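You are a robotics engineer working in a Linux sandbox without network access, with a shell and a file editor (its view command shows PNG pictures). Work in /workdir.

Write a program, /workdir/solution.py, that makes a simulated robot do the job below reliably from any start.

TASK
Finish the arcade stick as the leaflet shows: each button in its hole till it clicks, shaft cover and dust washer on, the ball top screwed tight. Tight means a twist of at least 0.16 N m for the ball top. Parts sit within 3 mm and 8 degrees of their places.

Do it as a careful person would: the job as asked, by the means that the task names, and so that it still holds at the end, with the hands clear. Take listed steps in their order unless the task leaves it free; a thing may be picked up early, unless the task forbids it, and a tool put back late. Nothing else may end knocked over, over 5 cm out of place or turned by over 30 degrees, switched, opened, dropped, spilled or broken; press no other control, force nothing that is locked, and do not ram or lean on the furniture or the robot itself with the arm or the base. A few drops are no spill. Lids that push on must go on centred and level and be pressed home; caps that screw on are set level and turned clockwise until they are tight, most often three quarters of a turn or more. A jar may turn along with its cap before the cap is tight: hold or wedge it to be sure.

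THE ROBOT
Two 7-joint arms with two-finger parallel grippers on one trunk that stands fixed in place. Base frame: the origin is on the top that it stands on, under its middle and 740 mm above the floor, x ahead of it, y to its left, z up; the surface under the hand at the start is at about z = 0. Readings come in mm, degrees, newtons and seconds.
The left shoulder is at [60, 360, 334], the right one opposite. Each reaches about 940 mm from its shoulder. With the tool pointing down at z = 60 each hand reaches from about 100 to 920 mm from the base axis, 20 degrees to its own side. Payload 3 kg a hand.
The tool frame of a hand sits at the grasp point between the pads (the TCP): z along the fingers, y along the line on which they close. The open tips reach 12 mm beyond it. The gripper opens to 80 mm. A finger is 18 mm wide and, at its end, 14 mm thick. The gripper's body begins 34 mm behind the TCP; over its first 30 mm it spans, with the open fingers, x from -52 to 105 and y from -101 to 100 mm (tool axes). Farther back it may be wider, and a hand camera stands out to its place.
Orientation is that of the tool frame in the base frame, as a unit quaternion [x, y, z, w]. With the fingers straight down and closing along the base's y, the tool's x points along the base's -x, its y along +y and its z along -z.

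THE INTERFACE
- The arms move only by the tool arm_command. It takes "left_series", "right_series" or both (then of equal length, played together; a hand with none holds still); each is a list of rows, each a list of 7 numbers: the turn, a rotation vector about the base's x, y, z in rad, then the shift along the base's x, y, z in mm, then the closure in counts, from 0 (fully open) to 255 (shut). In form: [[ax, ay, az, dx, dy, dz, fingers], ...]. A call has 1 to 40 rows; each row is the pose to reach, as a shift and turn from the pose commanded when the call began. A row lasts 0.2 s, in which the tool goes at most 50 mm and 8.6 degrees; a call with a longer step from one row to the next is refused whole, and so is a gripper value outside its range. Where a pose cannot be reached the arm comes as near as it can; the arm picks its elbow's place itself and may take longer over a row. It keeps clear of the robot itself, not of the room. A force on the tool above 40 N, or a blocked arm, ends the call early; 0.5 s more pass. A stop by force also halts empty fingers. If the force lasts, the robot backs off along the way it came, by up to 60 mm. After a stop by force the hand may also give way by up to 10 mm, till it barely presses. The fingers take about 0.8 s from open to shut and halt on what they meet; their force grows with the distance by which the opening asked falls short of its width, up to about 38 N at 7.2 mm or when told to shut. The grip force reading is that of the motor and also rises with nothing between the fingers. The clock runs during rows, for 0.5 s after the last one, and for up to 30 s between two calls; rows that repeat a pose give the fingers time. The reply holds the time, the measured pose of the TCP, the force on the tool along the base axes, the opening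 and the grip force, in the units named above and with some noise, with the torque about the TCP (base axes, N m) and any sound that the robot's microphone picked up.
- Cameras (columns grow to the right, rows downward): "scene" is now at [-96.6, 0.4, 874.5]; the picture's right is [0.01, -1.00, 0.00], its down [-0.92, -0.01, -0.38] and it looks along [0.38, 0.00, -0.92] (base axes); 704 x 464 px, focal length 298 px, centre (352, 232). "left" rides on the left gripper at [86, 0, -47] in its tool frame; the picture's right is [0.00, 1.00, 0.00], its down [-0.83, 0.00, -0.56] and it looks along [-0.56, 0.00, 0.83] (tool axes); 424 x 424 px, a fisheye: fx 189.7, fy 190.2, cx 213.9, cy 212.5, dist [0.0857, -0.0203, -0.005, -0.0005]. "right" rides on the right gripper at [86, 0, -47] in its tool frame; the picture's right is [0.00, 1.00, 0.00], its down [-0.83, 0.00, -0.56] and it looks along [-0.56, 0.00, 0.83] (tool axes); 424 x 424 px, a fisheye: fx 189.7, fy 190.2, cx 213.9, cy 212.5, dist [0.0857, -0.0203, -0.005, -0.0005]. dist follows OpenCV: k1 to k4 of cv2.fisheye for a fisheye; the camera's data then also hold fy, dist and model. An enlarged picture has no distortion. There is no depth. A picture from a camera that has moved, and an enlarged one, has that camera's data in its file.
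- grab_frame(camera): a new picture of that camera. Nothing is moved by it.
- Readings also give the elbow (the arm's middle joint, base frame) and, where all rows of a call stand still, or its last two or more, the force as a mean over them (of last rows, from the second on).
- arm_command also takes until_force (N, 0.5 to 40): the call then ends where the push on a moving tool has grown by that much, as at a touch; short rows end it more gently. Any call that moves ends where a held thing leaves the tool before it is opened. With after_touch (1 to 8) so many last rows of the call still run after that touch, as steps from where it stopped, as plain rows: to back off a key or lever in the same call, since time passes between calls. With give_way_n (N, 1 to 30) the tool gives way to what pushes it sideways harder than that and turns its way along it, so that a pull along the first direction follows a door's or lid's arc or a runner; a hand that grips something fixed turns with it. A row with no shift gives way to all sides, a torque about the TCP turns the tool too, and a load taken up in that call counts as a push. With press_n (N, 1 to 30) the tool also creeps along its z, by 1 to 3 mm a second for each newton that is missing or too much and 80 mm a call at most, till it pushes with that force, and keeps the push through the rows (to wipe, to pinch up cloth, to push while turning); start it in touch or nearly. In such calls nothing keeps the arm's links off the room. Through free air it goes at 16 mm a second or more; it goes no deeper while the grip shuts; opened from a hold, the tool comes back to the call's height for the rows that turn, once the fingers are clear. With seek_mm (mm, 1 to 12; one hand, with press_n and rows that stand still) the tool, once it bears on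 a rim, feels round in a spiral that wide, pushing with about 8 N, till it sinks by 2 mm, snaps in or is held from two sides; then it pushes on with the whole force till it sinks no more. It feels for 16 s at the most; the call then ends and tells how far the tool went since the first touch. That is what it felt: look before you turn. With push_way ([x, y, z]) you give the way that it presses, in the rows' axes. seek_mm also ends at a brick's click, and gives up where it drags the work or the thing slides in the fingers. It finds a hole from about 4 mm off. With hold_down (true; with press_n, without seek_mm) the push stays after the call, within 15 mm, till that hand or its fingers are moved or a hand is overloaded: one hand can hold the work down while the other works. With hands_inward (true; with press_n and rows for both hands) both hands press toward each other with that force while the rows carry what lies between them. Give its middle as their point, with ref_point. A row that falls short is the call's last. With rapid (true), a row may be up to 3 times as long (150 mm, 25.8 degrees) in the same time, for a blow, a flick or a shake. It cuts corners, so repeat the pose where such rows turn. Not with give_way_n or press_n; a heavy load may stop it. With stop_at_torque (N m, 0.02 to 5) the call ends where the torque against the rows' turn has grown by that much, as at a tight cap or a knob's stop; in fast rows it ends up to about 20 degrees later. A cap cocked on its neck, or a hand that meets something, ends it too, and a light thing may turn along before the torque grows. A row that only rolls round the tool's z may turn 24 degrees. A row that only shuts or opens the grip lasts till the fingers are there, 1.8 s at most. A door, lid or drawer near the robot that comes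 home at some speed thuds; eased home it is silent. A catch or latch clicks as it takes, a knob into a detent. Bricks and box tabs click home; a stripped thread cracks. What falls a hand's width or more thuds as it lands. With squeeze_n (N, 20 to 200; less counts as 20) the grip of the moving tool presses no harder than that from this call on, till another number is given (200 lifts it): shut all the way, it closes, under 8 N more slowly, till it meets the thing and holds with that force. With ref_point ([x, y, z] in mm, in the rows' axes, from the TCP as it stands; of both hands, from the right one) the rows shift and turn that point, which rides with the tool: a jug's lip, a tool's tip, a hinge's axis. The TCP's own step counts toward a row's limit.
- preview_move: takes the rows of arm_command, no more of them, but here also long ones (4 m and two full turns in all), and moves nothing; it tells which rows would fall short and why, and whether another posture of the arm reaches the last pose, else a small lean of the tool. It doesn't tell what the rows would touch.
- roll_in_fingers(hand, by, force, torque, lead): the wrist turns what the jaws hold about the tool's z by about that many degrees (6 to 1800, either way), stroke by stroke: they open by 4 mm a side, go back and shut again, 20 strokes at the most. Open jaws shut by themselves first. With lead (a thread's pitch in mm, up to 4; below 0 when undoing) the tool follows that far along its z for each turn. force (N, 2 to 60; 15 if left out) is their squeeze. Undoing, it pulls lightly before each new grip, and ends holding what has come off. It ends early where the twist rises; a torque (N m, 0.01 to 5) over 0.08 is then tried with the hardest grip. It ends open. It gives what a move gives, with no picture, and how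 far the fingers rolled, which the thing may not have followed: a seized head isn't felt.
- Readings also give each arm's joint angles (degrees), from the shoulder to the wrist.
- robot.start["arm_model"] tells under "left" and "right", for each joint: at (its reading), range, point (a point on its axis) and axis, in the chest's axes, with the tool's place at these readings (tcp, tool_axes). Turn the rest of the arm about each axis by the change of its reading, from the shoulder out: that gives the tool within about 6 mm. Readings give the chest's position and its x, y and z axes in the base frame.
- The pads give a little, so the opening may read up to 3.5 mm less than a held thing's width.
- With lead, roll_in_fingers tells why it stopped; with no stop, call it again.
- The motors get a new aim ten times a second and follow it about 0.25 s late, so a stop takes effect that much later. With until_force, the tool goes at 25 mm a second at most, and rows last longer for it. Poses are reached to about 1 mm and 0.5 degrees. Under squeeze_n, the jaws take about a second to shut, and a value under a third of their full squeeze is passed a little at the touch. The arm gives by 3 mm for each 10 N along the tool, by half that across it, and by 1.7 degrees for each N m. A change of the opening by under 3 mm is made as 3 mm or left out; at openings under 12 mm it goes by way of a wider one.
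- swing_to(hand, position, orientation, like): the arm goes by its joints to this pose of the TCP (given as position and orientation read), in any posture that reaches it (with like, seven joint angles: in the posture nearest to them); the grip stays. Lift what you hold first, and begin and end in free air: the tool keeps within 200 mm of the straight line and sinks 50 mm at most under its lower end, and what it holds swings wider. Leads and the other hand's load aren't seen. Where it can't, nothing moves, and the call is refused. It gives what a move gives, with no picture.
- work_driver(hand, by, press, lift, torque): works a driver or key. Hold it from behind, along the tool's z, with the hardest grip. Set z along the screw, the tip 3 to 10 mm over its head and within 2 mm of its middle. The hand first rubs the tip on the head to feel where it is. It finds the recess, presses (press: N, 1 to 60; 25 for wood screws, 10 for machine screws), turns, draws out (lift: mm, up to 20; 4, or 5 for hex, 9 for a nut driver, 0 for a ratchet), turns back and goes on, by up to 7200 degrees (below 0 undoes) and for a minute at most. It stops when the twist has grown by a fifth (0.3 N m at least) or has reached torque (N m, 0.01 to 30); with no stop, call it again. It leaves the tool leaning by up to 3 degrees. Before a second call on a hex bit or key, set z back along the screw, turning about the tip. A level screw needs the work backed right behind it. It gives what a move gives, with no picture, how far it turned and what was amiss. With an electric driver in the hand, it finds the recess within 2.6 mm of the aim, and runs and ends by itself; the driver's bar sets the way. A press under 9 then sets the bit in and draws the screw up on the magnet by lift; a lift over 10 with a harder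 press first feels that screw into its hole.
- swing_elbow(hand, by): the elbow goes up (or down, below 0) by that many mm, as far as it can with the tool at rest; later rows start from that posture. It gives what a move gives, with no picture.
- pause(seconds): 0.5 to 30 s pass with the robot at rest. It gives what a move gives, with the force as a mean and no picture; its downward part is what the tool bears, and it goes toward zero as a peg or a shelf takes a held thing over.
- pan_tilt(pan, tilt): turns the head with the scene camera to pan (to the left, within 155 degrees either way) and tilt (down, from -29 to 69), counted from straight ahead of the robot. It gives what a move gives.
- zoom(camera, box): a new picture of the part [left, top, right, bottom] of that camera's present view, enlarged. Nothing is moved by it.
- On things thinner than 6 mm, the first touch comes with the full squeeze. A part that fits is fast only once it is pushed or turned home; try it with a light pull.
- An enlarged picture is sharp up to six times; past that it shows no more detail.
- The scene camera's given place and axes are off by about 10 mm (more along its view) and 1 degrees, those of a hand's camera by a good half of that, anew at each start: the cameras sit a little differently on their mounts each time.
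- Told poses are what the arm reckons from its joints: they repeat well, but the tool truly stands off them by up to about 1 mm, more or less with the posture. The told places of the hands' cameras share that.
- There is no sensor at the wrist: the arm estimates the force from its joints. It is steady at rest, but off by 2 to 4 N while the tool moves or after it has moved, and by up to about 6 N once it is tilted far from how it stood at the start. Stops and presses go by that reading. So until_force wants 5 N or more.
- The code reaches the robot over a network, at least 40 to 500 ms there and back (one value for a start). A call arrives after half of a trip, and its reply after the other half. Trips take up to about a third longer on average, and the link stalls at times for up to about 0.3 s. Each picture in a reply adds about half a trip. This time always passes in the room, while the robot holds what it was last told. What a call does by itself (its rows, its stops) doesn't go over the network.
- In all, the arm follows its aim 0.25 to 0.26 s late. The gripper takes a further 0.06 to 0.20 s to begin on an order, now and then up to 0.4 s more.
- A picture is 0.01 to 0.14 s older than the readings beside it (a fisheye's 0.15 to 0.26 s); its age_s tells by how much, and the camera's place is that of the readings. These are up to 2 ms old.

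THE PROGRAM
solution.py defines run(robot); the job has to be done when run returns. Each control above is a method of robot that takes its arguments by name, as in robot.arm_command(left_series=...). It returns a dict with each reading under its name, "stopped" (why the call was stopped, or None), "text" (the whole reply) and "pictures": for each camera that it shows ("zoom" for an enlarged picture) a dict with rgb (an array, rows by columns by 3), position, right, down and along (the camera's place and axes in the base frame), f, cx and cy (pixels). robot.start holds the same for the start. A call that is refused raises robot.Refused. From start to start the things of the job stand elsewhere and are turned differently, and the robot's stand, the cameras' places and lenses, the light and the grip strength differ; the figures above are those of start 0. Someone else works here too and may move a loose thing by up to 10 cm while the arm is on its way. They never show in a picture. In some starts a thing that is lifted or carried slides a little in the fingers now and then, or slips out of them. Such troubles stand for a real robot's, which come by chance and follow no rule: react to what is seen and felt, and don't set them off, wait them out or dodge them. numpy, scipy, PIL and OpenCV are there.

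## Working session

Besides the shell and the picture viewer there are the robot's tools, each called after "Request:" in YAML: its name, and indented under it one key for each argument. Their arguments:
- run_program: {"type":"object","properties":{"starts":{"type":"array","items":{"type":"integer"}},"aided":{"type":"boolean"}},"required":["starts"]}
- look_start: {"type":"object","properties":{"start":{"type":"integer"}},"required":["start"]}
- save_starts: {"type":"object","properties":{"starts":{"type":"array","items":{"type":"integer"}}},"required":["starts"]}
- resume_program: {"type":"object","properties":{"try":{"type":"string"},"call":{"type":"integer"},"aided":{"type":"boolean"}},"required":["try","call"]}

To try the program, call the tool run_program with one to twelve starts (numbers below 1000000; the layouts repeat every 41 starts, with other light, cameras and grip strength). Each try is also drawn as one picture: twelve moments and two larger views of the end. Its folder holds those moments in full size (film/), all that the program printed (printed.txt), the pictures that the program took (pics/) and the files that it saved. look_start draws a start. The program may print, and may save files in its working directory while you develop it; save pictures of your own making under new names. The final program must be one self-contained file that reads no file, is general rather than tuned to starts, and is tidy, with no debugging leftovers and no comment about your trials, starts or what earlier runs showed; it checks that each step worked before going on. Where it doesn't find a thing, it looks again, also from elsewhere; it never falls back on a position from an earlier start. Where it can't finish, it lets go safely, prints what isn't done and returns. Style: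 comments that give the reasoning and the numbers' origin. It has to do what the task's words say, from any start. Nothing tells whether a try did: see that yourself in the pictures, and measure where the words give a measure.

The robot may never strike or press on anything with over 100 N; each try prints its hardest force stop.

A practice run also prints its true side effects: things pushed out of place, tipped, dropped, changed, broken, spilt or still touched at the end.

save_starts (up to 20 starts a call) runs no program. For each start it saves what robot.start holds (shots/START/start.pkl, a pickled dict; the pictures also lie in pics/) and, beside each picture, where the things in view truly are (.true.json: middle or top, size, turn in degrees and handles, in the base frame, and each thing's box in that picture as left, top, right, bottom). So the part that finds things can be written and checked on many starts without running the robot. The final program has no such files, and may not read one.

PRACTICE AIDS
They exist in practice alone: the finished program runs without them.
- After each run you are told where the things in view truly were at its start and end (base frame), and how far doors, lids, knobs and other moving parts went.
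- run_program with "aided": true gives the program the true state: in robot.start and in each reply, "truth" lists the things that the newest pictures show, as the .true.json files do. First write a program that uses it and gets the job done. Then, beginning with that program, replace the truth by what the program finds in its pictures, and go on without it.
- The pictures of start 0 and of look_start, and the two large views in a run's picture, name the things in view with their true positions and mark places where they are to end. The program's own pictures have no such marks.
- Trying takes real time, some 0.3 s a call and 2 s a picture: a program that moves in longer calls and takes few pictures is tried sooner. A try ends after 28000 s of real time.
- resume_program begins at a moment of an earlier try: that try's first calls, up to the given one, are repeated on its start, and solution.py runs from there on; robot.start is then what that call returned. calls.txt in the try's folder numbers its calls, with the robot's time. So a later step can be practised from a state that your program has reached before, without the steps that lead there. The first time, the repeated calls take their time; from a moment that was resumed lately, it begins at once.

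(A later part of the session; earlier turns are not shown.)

View /workdir/runs/001_start0/pics/001_zoom.png

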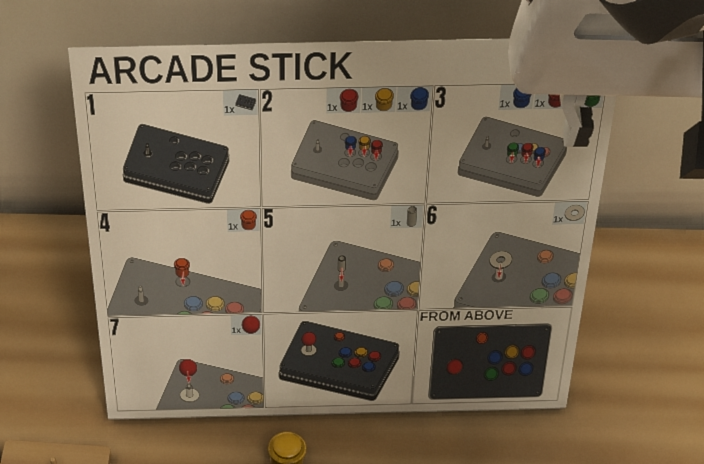

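View /workdir/runs/001_start0/pics/002_zoom.png

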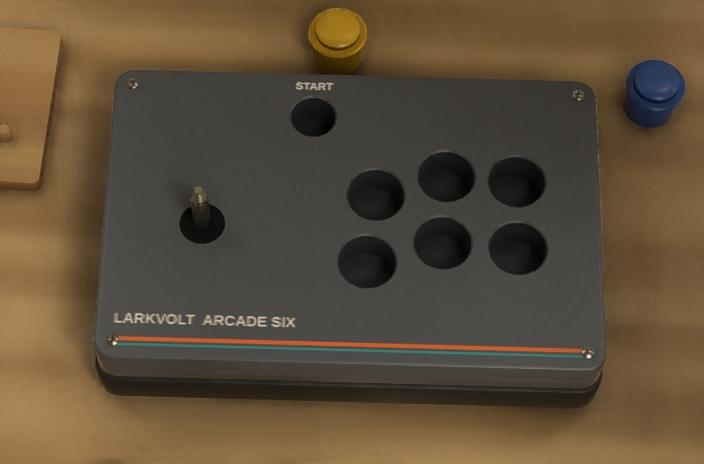

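View /workdir/runs/001_start0/pics/003_zoom.png

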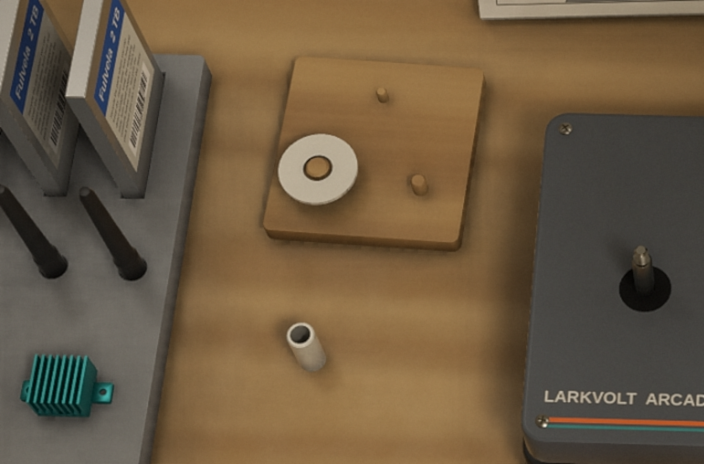

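View /workdir/runs/001_start0/pics/004_zoom.png

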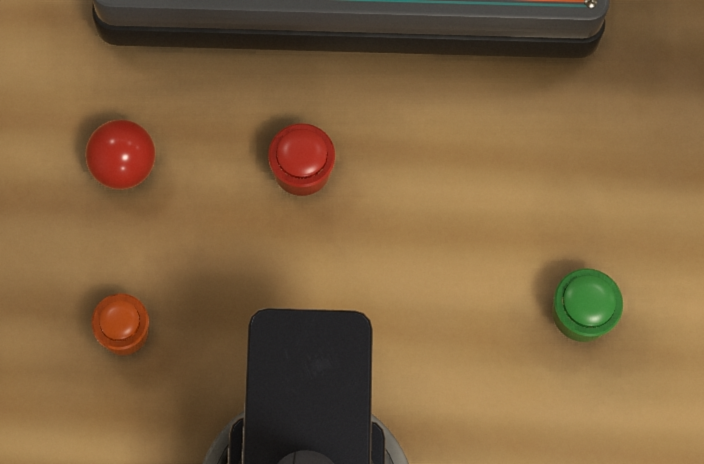

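View /workdir/runs/001_start0/film.png

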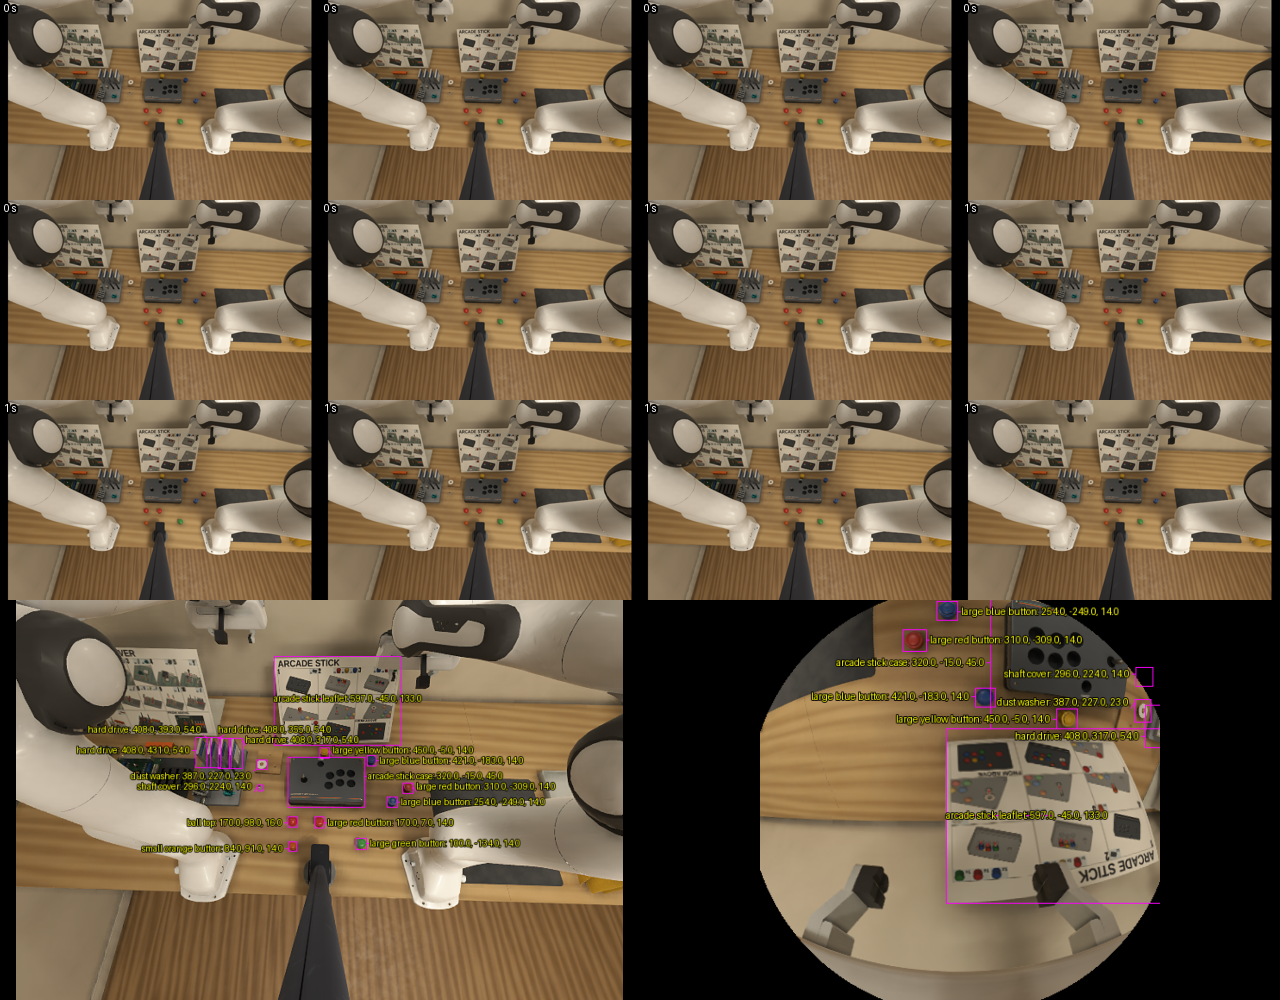

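```bash
cd /workdir; python3 - <<'EOF'
import json,pickle,glob
from PIL import Image
import numpy as np
for s in range(20):
    d=pickle.load(open(f'shots/{s}/start.pkl','rb'))
    th={}
    print('---',s,d['left_position'],d['right_position'],d['head pan, tilt'],d['chest position'],d['pictures']['scene']['position'],d['pictures']['scene']['f'],d['arm_model']['left']['point'][0],d['arm_model']['right']['point'][0])
    t=json.load(open(f'shots/{s}/pics/000_scene.true.json'))['things']
    for o in t: print('   ',o['name'],o['centre'],o['size'],o['yaw'],o['tilt'],o['foot_top_z'])
for k in range(5):
    im=Image.new('RGB',(1408,928))
    for j in range(4):
        im.paste(Image.open(f'shots/{k*4+j}/pics/000_scene.png'),(704*(j%2),464*(j//2)))
    im.save(f'pics/m{k}.png')
EOF
```

```text
--- 0 [611.0, 262.2, 351.3] [489.2, -230.8, 338.2] [0.4, 67.5] [-0.0, -0.0, 333.8] [-9.660e+01  4.000e-01  8.745e+02] 298.0 [60.0, 360.0, 0.0] [60.0, -360.0, 0.0]
    arcade stick case [320.0, -15.0, 45.0] [264.0, 174.0, 89.0] -90.0 0 [0.0, 89.0]
    shaft cover [296.0, 224.0, 14.0] [13.0, 13.0, 27.0] -127.0 0 [0.0, 27.0]
    dust washer [387.0, 227.0, 23.0] [38.0, 38.0, 2.0] -93.0 0 [22.0, 24.0]
    large blue button [421.0, -183.0, 14.0] [33.0, 33.0, 29.0] 77.0 0 [0.0, 29.0]
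    large yellow button [450.0, -5.0, 14.0] [33.0, 33.0, 29.0] -53.0 0 [0.0, 29.0]
    large red button [310.0, -309.0, 14.0] [33.0, 33.0, 29.0] 80.0 0 [0.0, 29.0]
    large green button [100.0, -134.0, 14.0] [33.0, 33.0, 29.0] -18.0 0 [0.0, 29.0]
    large red button [170.0, 7.0, 14.0] [33.0, 33.0, 29.0] 39.0 0 [0.0, 29.0]
    large blue button [254.0, -249.0, 14.0] [33.0, 33.0, 29.0] 54.0 0 [0.0, 29.0]
    small orange button [84.0, 91.0, 14.0] [27.0, 27.0, 29.0] 175.0 0 [0.0, 29.0]
    ball top [170.0, 98.0, 16.0] [35.0, 35.0, 33.0] 23.0 0 [0.0, 33.0]
    arcade stick leaflet [597.0, -45.0, 133.0] [420.0, 193.0, 265.0] -87.0 0 [0.0, 265.0]
    hard drive [408.0, 317.0, 54.0] [10.0, 70.0, 100.0] -90.0 0 [4.0, 104.0]
    hard drive [408.0, 355.0, 54.0] [10.0, 70.0, 100.0] -90.0 0 [4.0, 104.0]
    hard drive [408.0, 393.0, 54.0] [10.0, 70.0, 100.0] -90.0 0 [4.0, 104.0]
    hard drive [408.0, 431.0, 54.0] [10.0, 70.0, 100.0] -90.0 0 [4.0, 104.0]
--- 1 [608.3, 190.5, 312.0] [584.1, -331.5, 292.2] [-6.7, 61.4] [-0.0, 0.0, 333.9] [-88.3  -8.4 881.7] 263.2 [60.0, 360.0, 0.0] [60.0, -360.0, 0.0]
    arcade stick case [204.0, -72.0, 45.0] [264.0, 174.0, 89.0] 106.0 0 [0.0, 89.0]
    shaft cover [364.0, 55.0, 14.0] [13.0, 13.0, 27.0] -48.0 0 [0.0, 27.0]
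    dust washer [310.0, 182.0, 23.0] [38.0, 38.0, 2.0] -88.0 0 [22.0, 24.0]
    large blue button [218.0, -312.0, 14.0] [33.0, 33.0, 29.0] -44.0 0 [0.0, 29.0]
    large yellow button [89.0, 135.0, 14.0] [33.0, 33.0, 29.0] 17.0 0 [0.0, 29.0]
    large red button [361.0, -377.0, 14.0] [33.0, 33.0, 29.0] -109.0 0 [0.0, 29.0]
    large green button [406.0, -170.0, 14.0] [33.0, 33.0, 29.0] -33.0 0 [0.0, 29.0]
    large red button [327.0, -288.0, 14.0] [33.0, 33.0, 29.0] -27.0 0 [0.0, 29.0]
    large blue button [434.0, -259.0, 14.0] [33.0, 33.0, 29.0] 112.0 0 [0.0, 29.0]
    small orange button [514.0, 213.0, 14.0] [27.0, 27.0, 29.0] -36.0 0 [0.0, 29.0]
    ball top [193.0, 122.0, 16.0] [35.0, 35.0, 33.0] 42.0 0 [0.0, 33.0]
    arcade stick leaflet [585.0, -114.0, 133.0] [420.0, 193.0, 265.0] -93.0 0 [0.0, 265.0]
    hard drive [408.0, 267.0, 54.0] [10.0, 70.0, 100.0] -90.0 0 [4.0, 104.0]
    hard drive [408.0, 305.0, 54.0] [10.0, 70.0, 100.0] -90.0 0 [4.0, 104.0]
    hard drive [408.0, 343.0, 54.0] [10.0, 70.0, 100.0] -90.0 0 [4.0, 104.0]
    hard drive [408.0, 381.0, 54.0] [10.0, 70.0, 100.0] -90.0 0 [4.0, 104.0]
--- 2 [484.9, 335.6, 355.8] [651.9, -64.9, 286.2] [-6.4, 67.1] [0.2, -0.0, 334.0] [-96.4  -7.1 875. ] 266.6 [60.0, 360.0, 0.0] [60.0, -360.0, 0.0]
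    arcade stick case [248.0, 31.0, 45.0] [264.0, 174.0, 89.0] 172.0 0 [0.0, 89.0]
    shaft cover [395.0, -159.0, 14.0] [13.0, 13.0, 27.0] 178.0 0 [0.0, 27.0]
    dust washer [366.0, 283.0, 23.0] [38.0, 38.0, 2.0] -118.0 0 [22.0, 24.0]
    large blue button [115.0, -121.0, 14.0] [33.0, 33.0, 29.0] -30.0 0 [0.0, 29.0]
    large yellow button [163.0, 265.0, 14.0] [33.0, 33.0, 29.0] -158.0 0 [0.0, 29.0]
    large red button [410.0, -235.0, 14.0] [33.0, 33.0, 29.0] -172.0 0 [0.0, 29.0]
    large green button [205.0, -270.0, 14.0] [33.0, 33.0, 29.0] 71.0 0 [0.0, 29.0]
    large red button [342.0, -207.0, 14.0] [33.0, 33.0, 29.0] -88.0 0 [0.0, 29.0]
    large blue button [190.0, -154.0, 14.0] [33.0, 33.0, 29.0] 165.0 0 [0.0, 29.0]
    small orange button [463.0, 74.0, 14.0] [27.0, 27.0, 29.0] 31.0 0 [0.0, 29.0]
    ball top [268.0, 225.0, 16.0] [35.0, 35.0, 33.0] 109.0 0 [0.0, 33.0]
    arcade stick leaflet [615.0, 58.0, 133.0] [420.0, 193.0, 265.0] -89.0 0 [0.0, 265.0]
    hard drive [408.0, 367.0, 54.0] [10.0, 70.0, 100.0] -90.0 0 [4.0, 104.0]
    hard drive [408.0, 405.0, 54.0] [10.0, 70.0, 100.0] -90.0 0 [4.0, 104.0]
    hard drive [408.0, 443.0, 54.0] [10.0, 70.0, 100.0] -90.0 0 [4.0, 104.0]
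    hard drive [408.0, 481.0, 54.0] [10.0, 70.0, 100.0] -90.0 0 [4.0, 104.0]
--- 3 [519.7, 148.0, 343.7] [495.7, -357.7, 291.7] [-0.8, 62.3] [0.1, 0.0, 334.1] [-89.1  -1.  880.5] 332.1 [60.0, 360.0, 0.0] [60.0, -360.0, 0.0]
    arcade stick case [327.0, -107.0, 45.0] [264.0, 174.0, 89.0] -86.0 0 [0.0, 89.0]
    shaft cover [213.0, 149.0, 14.0] [13.0, 13.0, 27.0] -160.0 0 [0.0, 27.0]
    dust washer [320.0, 132.0, 23.0] [38.0, 38.0, 2.0] -73.0 0 [22.0, 24.0]
    large blue button [388.0, -325.0, 14.0] [33.0, 33.0, 29.0] 46.0 0 [0.0, 29.0]
    large yellow button [143.0, 38.0, 14.0] [33.0, 33.0, 29.0] 143.0 0 [0.0, 29.0]
    large red button [81.0, -231.0, 14.0] [33.0, 33.0, 29.0] -95.0 0 [0.0, 29.0]
    large green button [387.0, -409.0, 14.0] [33.0, 33.0, 29.0] 6.0 0 [0.0, 29.0]
    large red button [207.0, -334.0, 14.0] [33.0, 33.0, 29.0] 11.0 0 [0.0, 29.0]
    large blue button [129.0, -87.0, 14.0] [33.0, 33.0, 29.0] 98.0 0 [0.0, 29.0]
    small orange button [156.0, 108.0, 14.0] [27.0, 27.0, 29.0] -128.0 0 [0.0, 29.0]
    ball top [228.0, 203.0, 16.0] [35.0, 35.0, 33.0] -152.0 0 [0.0, 33.0]
    arcade stick leaflet [594.0, -37.0, 133.0] [420.0, 193.0, 265.0] -86.0 0 [0.0, 265.0]
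    hard drive [408.0, 267.0, 54.0] [10.0, 70.0, 100.0] -90.0 0 [4.0, 104.0]
    hard drive [408.0, 305.0, 54.0] [10.0, 70.0, 100.0] -90.0 0 [4.0, 104.0]
    hard drive [408.0, 343.0, 54.0] [10.0, 70.0, 100.0] -90.0 0 [4.0, 104.0]
    antenna [334.0, 261.0, 47.0] [12.0, 12.0, 85.0] -90.0 0 [4.0, 89.0]
--- 4 [652.5, 217.6, 308.0] [614.4, -292.9, 296.5] [-11.8, 68.5] [-0.1, 0.1, 334.2] [-99.5 -12.7 873.4] 273.9 [60.0, 360.0, 0.0] [60.0, -360.0, 0.0]
    arcade stick case [171.0, -14.0, 45.0] [264.0, 174.0, 89.0] 79.0 0 [0.0, 89.0]
    dust washer [345.0, 297.0, 23.0] [38.0, 38.0, 2.0] -88.0 0 [22.0, 24.0]
    large blue button [324.0, 131.0, 14.0] [33.0, 33.0, 29.0] 76.0 0 [0.0, 29.0]
    large yellow button [325.0, 50.0, 14.0] [33.0, 33.0, 29.0] 10.0 0 [0.0, 29.0]
    large red button [322.0, -109.0, 14.0] [33.0, 33.0, 29.0] 110.0 0 [0.0, 29.0]
    large green button [135.0, -224.0, 14.0] [33.0, 33.0, 29.0] 160.0 0 [0.0, 29.0]
    large red button [464.0, -148.0, 14.0] [33.0, 33.0, 29.0] -22.0 0 [0.0, 29.0]
    large blue button [318.0, -185.0, 14.0] [33.0, 33.0, 29.0] -20.0 0 [0.0, 29.0]
    small orange button [433.0, 193.0, 14.0] [27.0, 27.0, 29.0] 9.0 0 [0.0, 29.0]
    ball top [426.0, 65.0, 16.0] [35.0, 35.0, 33.0] 87.0 0 [0.0, 33.0]
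    arcade stick leaflet [583.0, 116.0, 133.0] [420.0, 193.0, 265.0] -91.0 0 [0.0, 265.0]
    hard drive [408.0, 367.0, 54.0] [10.0, 70.0, 100.0] -90.0 0 [4.0, 104.0]
    hard drive [408.0, 405.0, 54.0] [10.0, 70.0, 100.0] -90.0 0 [4.0, 104.0]
    hard drive [408.0, 443.0, 54.0] [10.0, 70.0, 100.0] -90.0 0 [4.0, 104.0]
    peg board [368.0, 276.0, 13.0] [96.0, 100.0, 26.0] -88.0 0 [0.0, 26.0]
    hard drive [408.0, 481.0, 54.0] [10.0, 70.0, 100.0] -90.0 0 [4.0, 104.0]
--- 5 [542.6, 138.3, 289.5] [582.0, -388.9, 317.7] [0.5, 67.5] [0.1, 0.1, 333.9] [-9.670e+01  6.000e-01  8.744e+02] 284.9 [60.0, 360.0, 0.0] [60.0, -360.0, 0.0]
    arcade stick case [320.0, -65.0, 45.0] [264.0, 174.0, 89.0] -90.0 0 [0.0, 89.0]
    dust washer [343.0, 172.0, 23.0] [38.0, 38.0, 2.0] -90.0 0 [22.0, 24.0]
    large blue button [282.0, -255.0, 14.0] [33.0, 33.0, 29.0] -14.0 0 [0.0, 29.0]
    large yellow button [157.0, 252.0, 14.0] [33.0, 33.0, 29.0] -13.0 0 [0.0, 29.0]
    large red button [387.0, -257.0, 14.0] [33.0, 33.0, 29.0] 131.0 0 [0.0, 29.0]
    large green button [449.0, -54.0, 14.0] [33.0, 33.0, 29.0] 108.0 0 [0.0, 29.0]
    large red button [101.0, -160.0, 14.0] [33.0, 33.0, 29.0] 45.0 0 [0.0, 29.0]
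    large blue button [366.0, -334.0, 14.0] [33.0, 33.0, 29.0] 149.0 0 [0.0, 29.0]
    small orange button [204.0, 115.0, 14.0] [27.0, 27.0, 29.0] -151.0 0 [0.0, 29.0]
    ball top [195.0, -155.0, 16.0] [35.0, 35.0, 33.0] -78.0 0 [0.0, 33.0]
    arcade stick leaflet [601.0, -24.0, 133.0] [420.0, 193.0, 265.0] -90.0 0 [0.0, 265.0]
    hard drive [408.0, 267.0, 54.0] [10.0, 70.0, 100.0] -90.0 0 [4.0, 104.0]
    hard drive [408.0, 305.0, 54.0] [10.0, 70.0, 100.0] -90.0 0 [4.0, 104.0]
    peg board [365.0, 150.0, 13.0] [96.0, 100.0, 26.0] -90.0 0 [0.0, 26.0]
    hard drive [408.0, 343.0, 54.0] [10.0, 70.0, 100.0] -90.0 0 [4.0, 104.0]
    antenna [334.0, 261.0, 47.0] [12.0, 12.0, 85.0] -90.0 0 [4.0, 89.0]
--- 6 [465.9, 449.8, 296.2] [618.5, 24.7, 341.3] [-3.8, 67.2] [0.1, -0.1, 333.9] [-96.3  -4.2 874.8] 320.9 [60.0, 360.0, 0.0] [60.0, -360.0, 0.0]
    arcade stick case [270.0, 35.0, 45.0] [264.0, 174.0, 89.0] -90.0 0 [0.0, 89.0]
    shaft cover [404.0, 174.0, 14.0] [13.0, 13.0, 27.0] -5.0 0 [0.0, 27.0]
    dust washer [297.0, 283.0, 23.0] [38.0, 38.0, 2.0] -89.0 0 [22.0, 24.0]
    large blue button [270.0, -175.0, 14.0] [33.0, 33.0, 29.0] -177.0 0 [0.0, 29.0]
    large yellow button [219.0, 243.0, 14.0] [33.0, 33.0, 29.0] 73.0 0 [0.0, 29.0]
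    large red button [175.0, -196.0, 14.0] [33.0, 33.0, 29.0] 117.0 0 [0.0, 29.0]
    large green button [148.0, 4.0, 14.0] [33.0, 33.0, 29.0] 158.0 0 [0.0, 29.0]
    large red button [250.0, -290.0, 14.0] [33.0, 33.0, 29.0] 152.0 0 [0.0, 29.0]
    large blue button [403.0, 2.0, 14.0] [33.0, 33.0, 29.0] -49.0 0 [0.0, 29.0]
    small orange button [187.0, 308.0, 14.0] [27.0, 27.0, 29.0] 112.0 0 [0.0, 29.0]
    ball top [421.0, 214.0, 16.0] [35.0, 35.0, 33.0] 160.0 175 [-2.0, 34.0]
    hard drive [358.0, 443.0, 54.0] [10.0, 70.0, 100.0] -90.0 0 [4.0, 104.0]
    hard drive [358.0, 481.0, 54.0] [10.0, 70.0, 100.0] -90.0 0 [4.0, 104.0]
    hard drive [358.0, 405.0, 54.0] [10.0, 70.0, 100.0] -90.0 0 [4.0, 104.0]
    arcade stick leaflet [545.0, 42.0, 133.0] [420.0, 193.0, 265.0] -89.0 0 [0.0, 265.0]
    hard drive [358.0, 367.0, 54.0] [10.0, 70.0, 100.0] -90.0 0 [4.0, 104.0]
--- 7 [552.6, 73.2, 264.6] [529.6, -403.7, 362.5] [1.1, 66.4] [-0.1, 0.0, 334.0] [-95.1   1.2 875.7] 300.2 [60.0, 360.0, 0.0] [60.0, -360.0, 0.0]
    arcade stick case [320.0, -65.0, 45.0] [264.0, 174.0, 89.0] -90.0 0 [0.0, 89.0]
    dust washer [358.0, 196.0, 23.0] [38.0, 38.0, 2.0] -97.0 0 [22.0, 24.0]
    large blue button [399.0, -291.0, 14.0] [33.0, 33.0, 29.0] -168.0 0 [0.0, 29.0]
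    large yellow button [127.0, -108.0, 14.0] [33.0, 33.0, 29.0] -166.0 0 [0.0, 29.0]
    large red button [147.0, -263.0, 14.0] [33.0, 33.0, 29.0] 7.0 0 [0.0, 29.0]
    large green button [234.0, -255.0, 14.0] [33.0, 33.0, 29.0] 43.0 0 [0.0, 29.0]
    large red button [339.0, -295.0, 14.0] [33.0, 33.0, 29.0] -46.0 0 [0.0, 29.0]
    large blue button [466.0, -110.0, 14.0] [33.0, 33.0, 29.0] 106.0 0 [0.0, 29.0]
    small orange button [192.0, -97.0, 14.0] [27.0, 27.0, 29.0] -67.0 0 [0.0, 29.0]
    ball top [141.0, 20.0, 16.0] [35.0, 35.0, 33.0] -59.0 0 [0.0, 33.0]
    arcade stick leaflet [607.0, -46.0, 133.0] [420.0, 193.0, 265.0] -92.0 0 [0.0, 265.0]
    hard drive [408.0, 267.0, 54.0] [10.0, 70.0, 100.0] -90.0 0 [4.0, 104.0]
    peg board [377.0, 172.0, 13.0] [96.0, 100.0, 26.0] -97.0 0 [0.0, 26.0]
    hard drive [408.0, 305.0, 54.0] [10.0, 70.0, 100.0] -90.0 0 [4.0, 104.0]
    antenna [334.0, 261.0, 47.0] [12.0, 12.0, 85.0] -90.0 0 [4.0, 89.0]
    hard drive [408.0, 343.0, 54.0] [10.0, 70.0, 100.0] -90.0 0 [4.0, 104.0]
--- 8 [617.6, 17.5, 357.6] [488.8, -358.4, 365.8] [-3.5, 67.7] [-0.0, 0.1, 334.1] [-97.   -3.9 874.3] 292.5 [60.0, 360.0, 0.0] [60.0, -360.0, 0.0]
    arcade stick case [212.0, -98.0, 45.0] [264.0, 174.0, 89.0] 4.0 0 [0.0, 89.0]
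    shaft cover [425.0, 203.0, 14.0] [13.0, 13.0, 27.0] -140.0 0 [0.0, 27.0]
    dust washer [293.0, 172.0, 23.0] [38.0, 38.0, 2.0] -90.0 0 [22.0, 24.0]
    large blue button [408.0, 74.0, 14.0] [33.0, 33.0, 29.0] -28.0 0 [0.0, 29.0]
    large yellow button [215.0, 59.0, 14.0] [33.0, 33.0, 29.0] -149.0 0 [0.0, 29.0]
    large red button [417.0, -11.0, 14.0] [33.0, 33.0, 29.0] -111.0 0 [0.0, 29.0]
    large green button [391.0, -317.0, 14.0] [33.0, 33.0, 29.0] -148.0 0 [0.0, 29.0]
    large red button [254.0, -378.0, 14.0] [33.0, 33.0, 29.0] 141.0 0 [0.0, 29.0]
    large blue button [248.0, -304.0, 14.0] [33.0, 33.0, 29.0] -40.0 0 [0.0, 29.0]
    small orange button [128.0, 101.0, 14.0] [27.0, 27.0, 29.0] -150.0 0 [0.0, 29.0]
    ball top [301.0, 49.0, 16.0] [35.0, 35.0, 33.0] 52.0 0 [0.0, 33.0]
    arcade stick leaflet [562.0, -76.0, 133.0] [420.0, 193.0, 265.0] -92.0 0 [0.0, 265.0]
--- 9 [436.3, 347.1, 346.4] [482.1, -54.2, 355.5] [-7.5, 67.5] [-0.2, 0.0, 334.0] [-97.2  -8.2 874.5] 308.4 [60.0, 360.0, 0.0] [60.0, -360.0, 0.0]
    arcade stick case [287.0, 31.0, 45.0] [264.0, 174.0, 89.0] 8.0 0 [0.0, 89.0]
    shaft cover [456.0, 192.0, 14.0] [13.0, 13.0, 27.0] -151.0 0 [0.0, 27.0]
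    dust washer [339.0, 243.0, 23.0] [38.0, 38.0, 2.0] -87.0 0 [22.0, 24.0]
    large blue button [240.0, -238.0, 14.0] [33.0, 33.0, 29.0] -172.0 0 [0.0, 29.0]
    large yellow button [182.0, 234.0, 14.0] [33.0, 33.0, 29.0] 108.0 0 [0.0, 29.0]
    large red button [455.0, -335.0, 14.0] [33.0, 33.0, 29.0] 158.0 0 [0.0, 29.0]
    large green button [300.0, -240.0, 14.0] [33.0, 33.0, 29.0] 102.0 0 [0.0, 29.0]
    large red button [366.0, -204.0, 14.0] [33.0, 33.0, 29.0] 71.0 0 [0.0, 29.0]
    large blue button [227.0, -134.0, 14.0] [33.0, 33.0, 29.0] -89.0 0 [0.0, 29.0]
    small orange button [61.0, 81.0, 14.0] [27.0, 27.0, 29.0] 122.0 0 [0.0, 29.0]
    ball top [107.0, 251.0, 16.0] [35.0, 35.0, 33.0] 2.0 0 [0.0, 33.0]
    hard drive [408.0, 355.0, 54.0] [10.0, 70.0, 100.0] -90.0 0 [4.0, 104.0]
    hard drive [408.0, 317.0, 54.0] [10.0, 70.0, 100.0] -90.0 0 [4.0, 104.0]
    hard drive [408.0, 393.0, 54.0] [10.0, 70.0, 100.0] -90.0 0 [4.0, 104.0]
    hard drive [408.0, 431.0, 54.0] [10.0, 70.0, 100.0] -90.0 0 [4.0, 104.0]
    antenna [334.0, 349.0, 47.0] [12.0, 12.0, 85.0] -90.0 0 [4.0, 89.0]
--- 10 [468.7, 481.4, 321.8] [618.3, 2.8, 331.3] [11.1, 66.5] [-0.1, -0.2, 334.1] [-96.4  12.5 875.6] 364.9 [60.0, 360.0, 0.0] [60.0, -360.0, 0.0]
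    arcade stick case [237.0, 87.0, 45.0] [264.0, 174.0, 89.0] -161.0 0 [0.0, 89.0]
    shaft cover [222.0, 350.0, 14.0] [13.0, 13.0, 27.0] -141.0 0 [0.0, 27.0]
    dust washer [317.0, 332.0, 23.0] [38.0, 38.0, 2.0] -75.0 0 [22.0, 24.0]
    large blue button [279.0, -206.0, 14.0] [33.0, 33.0, 29.0] -48.0 0 [0.0, 29.0]
    large yellow button [225.0, 248.0, 14.0] [33.0, 33.0, 29.0] -4.0 0 [0.0, 29.0]
    large red button [164.0, -173.0, 14.0] [33.0, 33.0, 29.0] -116.0 0 [0.0, 29.0]
    large green button [241.0, -85.0, 14.0] [33.0, 33.0, 29.0] 56.0 0 [0.0, 29.0]
    large red button [417.0, -231.0, 14.0] [33.0, 33.0, 29.0] -4.0 0 [0.0, 29.0]
    large blue button [408.0, -102.0, 14.0] [33.0, 33.0, 29.0] 149.0 0 [0.0, 29.0]
    small orange button [437.0, 140.0, 14.0] [27.0, 27.0, 29.0] -43.0 0 [0.0, 29.0]
    ball top [444.0, 284.0, 16.0] [35.0, 35.0, 33.0] -103.0 0 [0.0, 33.0]
    arcade stick leaflet [608.0, 47.0, 133.0] [420.0, 193.0, 265.0] -89.0 0 [0.0, 265.0]
    hard drive [408.0, 493.0, 54.0] [10.0, 70.0, 100.0] -90.0 0 [4.0, 104.0]
    hard drive [408.0, 455.0, 54.0] [10.0, 70.0, 100.0] -90.0 0 [4.0, 104.0]
    hard drive [408.0, 531.0, 54.0] [10.0, 70.0, 100.0] -90.0 0 [4.0, 104.0]
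    hard drive [408.0, 417.0, 54.0] [10.0, 70.0, 100.0] -90.0 0 [4.0, 104.0]
--- 11 [550.0, 292.8, 285.0] [624.0, -212.3, 343.6] [11.9, 66.8] [-0.1, -0.2, 334.0] [-97.   13.3 875.3] 275.7 [60.0, 360.0, 0.0] [60.0, -360.0, 0.0]
    arcade stick case [312.0, 42.0, 45.0] [264.0, 174.0, 89.0] -89.0 0 [0.0, 89.0]
    dust washer [319.0, 290.0, 23.0] [38.0, 38.0, 2.0] -94.0 0 [22.0, 24.0]
    large blue button [155.0, -21.0, 14.0] [33.0, 33.0, 29.0] -171.0 0 [0.0, 29.0]
    large yellow button [166.0, 197.0, 14.0] [33.0, 33.0, 29.0] 122.0 0 [0.0, 29.0]
    large red button [444.0, -293.0, 14.0] [33.0, 33.0, 29.0] -83.0 0 [0.0, 29.0]
    large green button [400.0, -207.0, 14.0] [33.0, 33.0, 29.0] -131.0 0 [0.0, 29.0]
    large red button [231.0, -192.0, 14.0] [33.0, 33.0, 29.0] -178.0 0 [0.0, 29.0]
    large blue button [167.0, -156.0, 14.0] [33.0, 33.0, 29.0] -104.0 0 [0.0, 29.0]
    small orange button [463.0, -70.0, 14.0] [27.0, 27.0, 29.0] 118.0 0 [0.0, 29.0]
    ball top [444.0, 105.0, 16.0] [35.0, 35.0, 33.0] -143.0 0 [0.0, 33.0]
    hard drive [408.0, 367.0, 54.0] [10.0, 70.0, 100.0] -90.0 0 [4.0, 104.0]
    hard drive [408.0, 405.0, 54.0] [10.0, 70.0, 100.0] -90.0 0 [4.0, 104.0]
    hard drive [408.0, 443.0, 54.0] [10.0, 70.0, 100.0] -90.0 0 [4.0, 104.0]
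    hard drive [408.0, 481.0, 54.0] [10.0, 70.0, 100.0] -90.0 0 [4.0, 104.0]
    arcade stick leaflet [604.0, -12.0, 133.0] [420.0, 193.0, 265.0] -89.0 0 [0.0, 265.0]
    antenna [334.0, 361.0, 47.0] [12.0, 12.0, 85.0] -90.0 0 [4.0, 89.0]
--- 12 [424.1, 509.2, 366.7] [485.1, -11.2, 257.0] [-0.8, 59.5] [0.0, -0.0, 334.0] [-85.1  -1.  884.2] 286.1 [60.0, 360.0, 0.0] [60.0, -360.0, 0.0]
    arcade stick case [356.0, 61.0, 45.0] [264.0, 174.0, 89.0] -102.0 0 [0.0, 89.0]
    shaft cover [240.0, 303.0, 14.0] [13.0, 13.0, 27.0] 137.0 0 [0.0, 27.0]
    dust washer [425.0, 330.0, 23.0] [38.0, 38.0, 2.0] -100.0 0 [22.0, 24.0]
    large blue button [338.0, -187.0, 14.0] [33.0, 33.0, 29.0] -84.0 0 [0.0, 29.0]
    large yellow button [344.0, 324.0, 14.0] [33.0, 33.0, 29.0] -70.0 0 [0.0, 29.0]
    large red button [119.0, -24.0, 14.0] [33.0, 33.0, 29.0] -168.0 0 [0.0, 29.0]
    large green button [189.0, 69.0, 14.0] [33.0, 33.0, 29.0] 63.0 0 [0.0, 29.0]
    large red button [422.0, -161.0, 14.0] [33.0, 33.0, 29.0] 95.0 0 [0.0, 29.0]
    large blue button [154.0, -146.0, 14.0] [33.0, 33.0, 29.0] 88.0 0 [0.0, 29.0]
    small orange button [190.0, 8.0, 14.0] [27.0, 27.0, 29.0] 112.0 0 [0.0, 29.0]
    ball top [164.0, 190.0, 16.0] [35.0, 35.0, 33.0] -93.0 0 [0.0, 33.0]
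    arcade stick leaflet [615.0, 88.0, 133.0] [420.0, 193.0, 265.0] -91.0 0 [0.0, 265.0]
    hard drive [408.0, 493.0, 54.0] [10.0, 70.0, 100.0] -90.0 0 [4.0, 104.0]
    hard drive [408.0, 531.0, 54.0] [10.0, 70.0, 100.0] -90.0 0 [4.0, 104.0]
    hard drive [408.0, 455.0, 54.0] [10.0, 70.0, 100.0] -90.0 0 [4.0, 104.0]
    hard drive [408.0, 417.0, 54.0] [10.0, 70.0, 100.0] -90.0 0 [4.0, 104.0]
--- 13 [534.2, 323.7, 302.4] [553.1, -89.1, 340.7] [-9.8, 61.8] [-0.0, 0.1, 334.1] [-89.3 -12.2 881.2] 299.4 [60.0, 360.0, 0.0] [60.0, -360.0, 0.0]
    arcade stick case [320.0, 35.0, 45.0] [264.0, 174.0, 89.0] -90.0 0 [0.0, 89.0]
    shaft cover [447.0, -81.0, 14.0] [13.0, 13.0, 27.0] 159.0 0 [0.0, 27.0]
    dust washer [333.0, 276.0, 23.0] [38.0, 38.0, 2.0] -92.0 0 [22.0, 24.0]
    large blue button [185.0, -213.0, 14.0] [33.0, 33.0, 29.0] 33.0 0 [0.0, 29.0]
    large yellow button [216.0, 260.0, 14.0] [33.0, 33.0, 29.0] -169.0 0 [0.0, 29.0]
    large red button [271.0, -192.0, 14.0] [33.0, 33.0, 29.0] 110.0 0 [0.0, 29.0]
    large green button [278.0, -267.0, 14.0] [33.0, 33.0, 29.0] 77.0 0 [0.0, 29.0]
    large red button [151.0, -41.0, 14.0] [33.0, 33.0, 29.0] 66.0 0 [0.0, 29.0]
    large blue button [400.0, -184.0, 14.0] [33.0, 33.0, 29.0] -2.0 0 [0.0, 29.0]
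    small orange button [120.0, 29.0, 14.0] [27.0, 27.0, 29.0] 110.0 0 [0.0, 29.0]
    ball top [474.0, 241.0, 16.0] [35.0, 35.0, 33.0] -115.0 0 [0.0, 33.0]
    arcade stick leaflet [606.0, -15.0, 133.0] [420.0, 193.0, 265.0] -87.0 0 [0.0, 265.0]
    hard drive [408.0, 367.0, 54.0] [10.0, 70.0, 100.0] -90.0 0 [4.0, 104.0]
    hard drive [408.0, 405.0, 54.0] [10.0, 70.0, 100.0] -90.0 0 [4.0, 104.0]
    hard drive [408.0, 443.0, 54.0] [10.0, 70.0, 100.0] -90.0 0 [4.0, 104.0]
    hard drive [408.0, 481.0, 54.0] [10.0, 70.0, 100.0] -90.0 0 [4.0, 104.0]
--- 14 [516.9, 438.3, 292.1] [600.1, -101.9, 319.3] [11.7, 67.1] [0.0, 0.0, 333.9] [-97.5  13.  874.9] 318.4 [60.0, 360.0, 0.0] [60.0, -360.0, 0.0]
    arcade stick case [320.0, 35.0, 45.0] [264.0, 174.0, 89.0] -90.0 0 [0.0, 89.0]
    shaft cover [193.0, 62.0, 14.0] [13.0, 13.0, 27.0] -161.0 0 [0.0, 27.0]
    dust washer [343.0, 272.0, 23.0] [38.0, 38.0, 2.0] -90.0 0 [22.0, 24.0]
    large blue button [448.0, 57.0, 14.0] [33.0, 33.0, 29.0] -15.0 0 [0.0, 29.0]
    large yellow button [278.0, 234.0, 14.0] [33.0, 33.0, 29.0] 110.0 0 [0.0, 29.0]
    large red button [442.0, -200.0, 14.0] [33.0, 33.0, 29.0] 4.0 0 [0.0, 29.0]
    large green button [305.0, -202.0, 14.0] [33.0, 33.0, 29.0] 117.0 0 [0.0, 29.0]
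    large red button [121.0, -174.0, 14.0] [33.0, 33.0, 29.0] -126.0 0 [0.0, 29.0]
    large blue button [130.0, -41.0, 14.0] [33.0, 33.0, 29.0] -30.0 0 [0.0, 29.0]
    small orange button [462.0, 300.0, 14.0] [27.0, 27.0, 29.0] -64.0 0 [0.0, 29.0]
    ball top [380.0, 184.0, 16.0] [35.0, 35.0, 33.0] 0.0 94 [-6.0, 39.0]
    hard drive [408.0, 443.0, 54.0] [10.0, 70.0, 100.0] -90.0 0 [4.0, 104.0]
    hard drive [408.0, 405.0, 54.0] [10.0, 70.0, 100.0] -90.0 0 [4.0, 104.0]
    hard drive [408.0, 481.0, 54.0] [10.0, 70.0, 100.0] -90.0 0 [4.0, 104.0]
    hard drive [408.0, 367.0, 54.0] [10.0, 70.0, 100.0] -90.0 0 [4.0, 104.0]
    arcade stick leaflet [584.0, 49.0, 133.0] [420.0, 193.0, 265.0] -90.0 0 [0.0, 265.0]
--- 15 [610.9, 134.2, 358.6] [533.8, -296.4, 280.4] [-2.7, 67.5] [-0.0, 0.1, 334.0] [-96.6  -3.1 874.5] 333.3 [60.0, 360.0, 0.0] [60.0, -360.0, 0.0]
    arcade stick case [320.0, -65.0, 45.0] [264.0, 174.0, 89.0] -90.0 0 [0.0, 89.0]
    shaft cover [193.0, 88.0, 14.0] [13.0, 13.0, 27.0] -176.0 0 [0.0, 27.0]
    dust washer [294.0, 191.0, 23.0] [38.0, 38.0, 2.0] -99.0 0 [22.0, 24.0]
    large blue button [181.0, -160.0, 14.0] [33.0, 33.0, 29.0] -161.0 0 [0.0, 29.0]
    large yellow button [215.0, 162.0, 14.0] [33.0, 33.0, 29.0] -16.0 0 [0.0, 29.0]
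    large red button [376.0, -277.0, 14.0] [33.0, 33.0, 29.0] 177.0 0 [0.0, 29.0]
    large green button [98.0, -180.0, 14.0] [33.0, 33.0, 29.0] -151.0 0 [0.0, 29.0]
    large red button [374.0, -385.0, 14.0] [33.0, 33.0, 29.0] -156.0 0 [0.0, 29.0]
    large blue button [306.0, -355.0, 14.0] [33.0, 33.0, 29.0] -136.0 0 [0.0, 29.0]
    small orange button [453.0, -11.0, 14.0] [27.0, 27.0, 29.0] 146.0 0 [0.0, 29.0]
    ball top [445.0, 91.0, 16.0] [35.0, 35.0, 33.0] 169.0 0 [0.0, 33.0]
    arcade stick leaflet [602.0, -102.0, 133.0] [420.0, 193.0, 265.0] -86.0 0 [0.0, 265.0]
    hard drive [408.0, 267.0, 54.0] [10.0, 70.0, 100.0] -90.0 0 [4.0, 104.0]
    hard drive [408.0, 305.0, 54.0] [10.0, 70.0, 100.0] -90.0 0 [4.0, 104.0]
    hard drive [408.0, 343.0, 54.0] [10.0, 70.0, 100.0] -90.0 0 [4.0, 104.0]
    antenna [334.0, 261.0, 47.0] [12.0, 12.0, 85.0] -90.0 0 [4.0, 89.0]
--- 16 [552.2, 381.6, 272.7] [557.1, -56.0, 313.1] [-0.2, 66.3] [-0.1, 0.1, 334.0] [-9.490e+01 -2.000e-01  8.757e+02] 286.1 [60.0, 360.0, 0.0] [60.0, -360.0, 0.0]
    arcade stick case [298.0, 38.0, 45.0] [264.0, 174.0, 89.0] -88.0 0 [0.0, 89.0]
    dust washer [319.0, 285.0, 23.0] [38.0, 38.0, 2.0] -82.0 0 [22.0, 24.0]
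    large blue button [123.0, -37.0, 14.0] [33.0, 33.0, 29.0] 122.0 0 [0.0, 29.0]
    large yellow button [223.0, 257.0, 14.0] [33.0, 33.0, 29.0] 2.0 0 [0.0, 29.0]
    large red button [431.0, 119.0, 14.0] [33.0, 33.0, 29.0] 43.0 0 [0.0, 29.0]
    large green button [226.0, -252.0, 14.0] [33.0, 33.0, 29.0] -159.0 0 [0.0, 29.0]
    large red button [412.0, -326.0, 14.0] [33.0, 33.0, 29.0] -160.0 0 [0.0, 29.0]
    large blue button [395.0, -135.0, 14.0] [33.0, 33.0, 29.0] 0.0 0 [0.0, 29.0]
    small orange button [445.0, 185.0, 14.0] [27.0, 27.0, 29.0] 138.0 0 [0.0, 29.0]
    ball top [453.0, 289.0, 16.0] [35.0, 35.0, 33.0] -17.0 0 [0.0, 33.0]
    hard drive [408.0, 367.0, 54.0] [10.0, 70.0, 100.0] -90.0 0 [4.0, 104.0]
    hard drive [408.0, 405.0, 54.0] [10.0, 70.0, 100.0] -90.0 0 [4.0, 104.0]
    hard drive [408.0, 443.0, 54.0] [10.0, 70.0, 100.0] -90.0 0 [4.0, 104.0]
    arcade stick leaflet [604.0, 80.0, 133.0] [420.0, 193.0, 265.0] -90.0 0 [0.0, 265.0]
    hard drive [408.0, 481.0, 54.0] [10.0, 70.0, 100.0] -90.0 0 [4.0, 104.0]
    antenna [334.0, 399.0, 47.0] [12.0, 12.0, 85.0] -90.0 0 [4.0, 89.0]
--- 17 [603.4, 227.7, 360.5] [505.6, -270.4, 337.0] [-10.4, 62.8] [-0.1, -0.1, 334.1] [-90.8 -12.7 880. ] 265.5 [60.0, 360.0, 0.0] [60.0, -360.0, 0.0]
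    arcade stick case [270.0, -15.0, 45.0] [264.0, 174.0, 89.0] -90.0 0 [0.0, 89.0]
    shaft cover [361.0, 271.0, 6.0] [13.0, 13.0, 27.0] 19.0 90 [-2.0, 15.0]
    dust washer [335.0, 224.0, 23.0] [38.0, 38.0, 2.0] -77.0 0 [22.0, 24.0]
    large blue button [83.0, -165.0, 14.0] [33.0, 33.0, 29.0] -116.0 0 [0.0, 29.0]
    large yellow button [242.0, 215.0, 14.0] [33.0, 33.0, 29.0] -164.0 0 [0.0, 29.0]
    large red button [304.0, -315.0, 14.0] [33.0, 33.0, 29.0] -24.0 0 [0.0, 29.0]
    large green button [414.0, -153.0, 14.0] [33.0, 33.0, 29.0] 92.0 0 [0.0, 29.0]
    large red button [391.0, -213.0, 14.0] [33.0, 33.0, 29.0] -100.0 0 [0.0, 29.0]
    large blue button [376.0, -358.0, 14.0] [33.0, 33.0, 29.0] 57.0 0 [0.0, 29.0]
    small orange button [150.0, -209.0, 14.0] [27.0, 27.0, 29.0] 161.0 0 [0.0, 29.0]
    ball top [414.0, 26.0, 16.0] [35.0, 35.0, 33.0] -50.0 0 [0.0, 33.0]
    arcade stick leaflet [562.0, -10.0, 133.0] [420.0, 193.0, 265.0] -90.0 0 [0.0, 265.0]
    hard drive [358.0, 317.0, 54.0] [10.0, 70.0, 100.0] -90.0 0 [4.0, 104.0]
    hard drive [358.0, 355.0, 54.0] [10.0, 70.0, 100.0] -90.0 0 [4.0, 104.0]
    hard drive [358.0, 393.0, 54.0] [10.0, 70.0, 100.0] -90.0 0 [4.0, 104.0]
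    peg board [361.0, 208.0, 13.0] [96.0, 100.0, 26.0] -77.0 0 [0.0, 26.0]
--- 18 [563.3, 167.1, 306.0] [593.8, -239.6, 276.1] [-3.8, 69.3] [-0.2, 0.0, 334.1] [-99.7  -4.  872.5] 292.4 [60.0, 360.0, 0.0] [60.0, -360.0, 0.0]
    arcade stick case [271.0, -80.0, 45.0] [264.0, 174.0, 89.0] -91.0 0 [0.0, 89.0]
    dust washer [268.0, 170.0, 23.0] [38.0, 38.0, 2.0] -77.0 0 [22.0, 24.0]
    large blue button [263.0, -271.0, 14.0] [33.0, 33.0, 29.0] 106.0 0 [0.0, 29.0]
    large yellow button [158.0, 128.0, 14.0] [33.0, 33.0, 29.0] -124.0 0 [0.0, 29.0]
    large red button [101.0, -26.0, 14.0] [33.0, 33.0, 29.0] 72.0 0 [0.0, 29.0]
    large green button [50.0, -183.0, 14.0] [33.0, 33.0, 29.0] -165.0 0 [0.0, 29.0]
    large red button [349.0, -279.0, 14.0] [33.0, 33.0, 29.0] 102.0 0 [0.0, 29.0]
    large blue button [131.0, -180.0, 14.0] [33.0, 33.0, 29.0] -144.0 0 [0.0, 29.0]
    small orange button [389.0, 98.0, 14.0] [27.0, 27.0, 29.0] -110.0 0 [0.0, 29.0]
    ball top [396.0, 240.0, 15.0] [35.0, 35.0, 33.0] 145.0 108 [-12.0, 43.0]
    arcade stick leaflet [526.0, -65.0, 133.0] [420.0, 193.0, 265.0] -92.0 0 [0.0, 265.0]
    hard drive [358.0, 317.0, 54.0] [10.0, 70.0, 100.0] -90.0 0 [4.0, 104.0]
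    hard drive [358.0, 355.0, 54.0] [10.0, 70.0, 100.0] -90.0 0 [4.0, 104.0]
    hard drive [358.0, 393.0, 54.0] [10.0, 70.0, 100.0] -90.0 0 [4.0, 104.0]
    peg board [295.0, 153.0, 13.0] [96.0, 100.0, 26.0] -77.0 0 [0.0, 26.0]
    antenna [284.0, 311.0, 47.0] [12.0, 12.0, 85.0] -90.0 0 [4.0, 89.0]
--- 19 [523.3, 265.0, 302.6] [618.2, -157.0, 341.8] [6.7, 61.3] [-0.2, -0.0, 333.9] [-88.2   8.4 881.8] 269.7 [60.0, 360.0, 0.0] [60.0, -360.0, 0.0]
    arcade stick case [220.0, -13.0, 45.0] [264.0, 174.0, 89.0] -102.0 0 [0.0, 89.0]
    shaft cover [387.0, -143.0, 14.0] [13.0, 13.0, 27.0] 104.0 0 [0.0, 27.0]
    dust washer [265.0, 236.0, 23.0] [38.0, 38.0, 2.0] -85.0 0 [22.0, 24.0]
    large blue button [371.0, -202.0, 14.0] [33.0, 33.0, 29.0] 105.0 0 [0.0, 29.0]
    large yellow button [426.0, 252.0, 14.0] [33.0, 33.0, 29.0] -78.0 0 [0.0, 29.0]
    large red button [204.0, -201.0, 14.0] [33.0, 33.0, 29.0] -92.0 0 [0.0, 29.0]
    large green button [374.0, -282.0, 14.0] [33.0, 33.0, 29.0] -176.0 0 [0.0, 29.0]
    large red button [298.0, -212.0, 14.0] [33.0, 33.0, 29.0] -76.0 0 [0.0, 29.0]
    large blue button [253.0, -321.0, 14.0] [33.0, 33.0, 29.0] -124.0 0 [0.0, 29.0]
    small orange button [389.0, -28.0, 14.0] [27.0, 27.0, 29.0] -106.0 0 [0.0, 29.0]
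    ball top [111.0, 240.0, 16.0] [35.0, 35.0, 33.0] 132.0 0 [0.0, 33.0]
    arcade stick leaflet [566.0, -116.0, 133.0] [420.0, 193.0, 265.0] -89.0 0 [0.0, 265.0]
    hard drive [358.0, 317.0, 54.0] [10.0, 70.0, 100.0] -90.0 0 [4.0, 104.0]
    hard drive [358.0, 355.0, 54.0] [10.0, 70.0, 100.0] -90.0 0 [4.0, 104.0]
    hard drive [358.0, 393.0, 54.0] [10.0, 70.0, 100.0] -90.0 0 [4.0, 104.0]
    hard drive [358.0, 431.0, 54.0] [10.0, 70.0, 100.0] -90.0 0 [4.0, 104.0]
```

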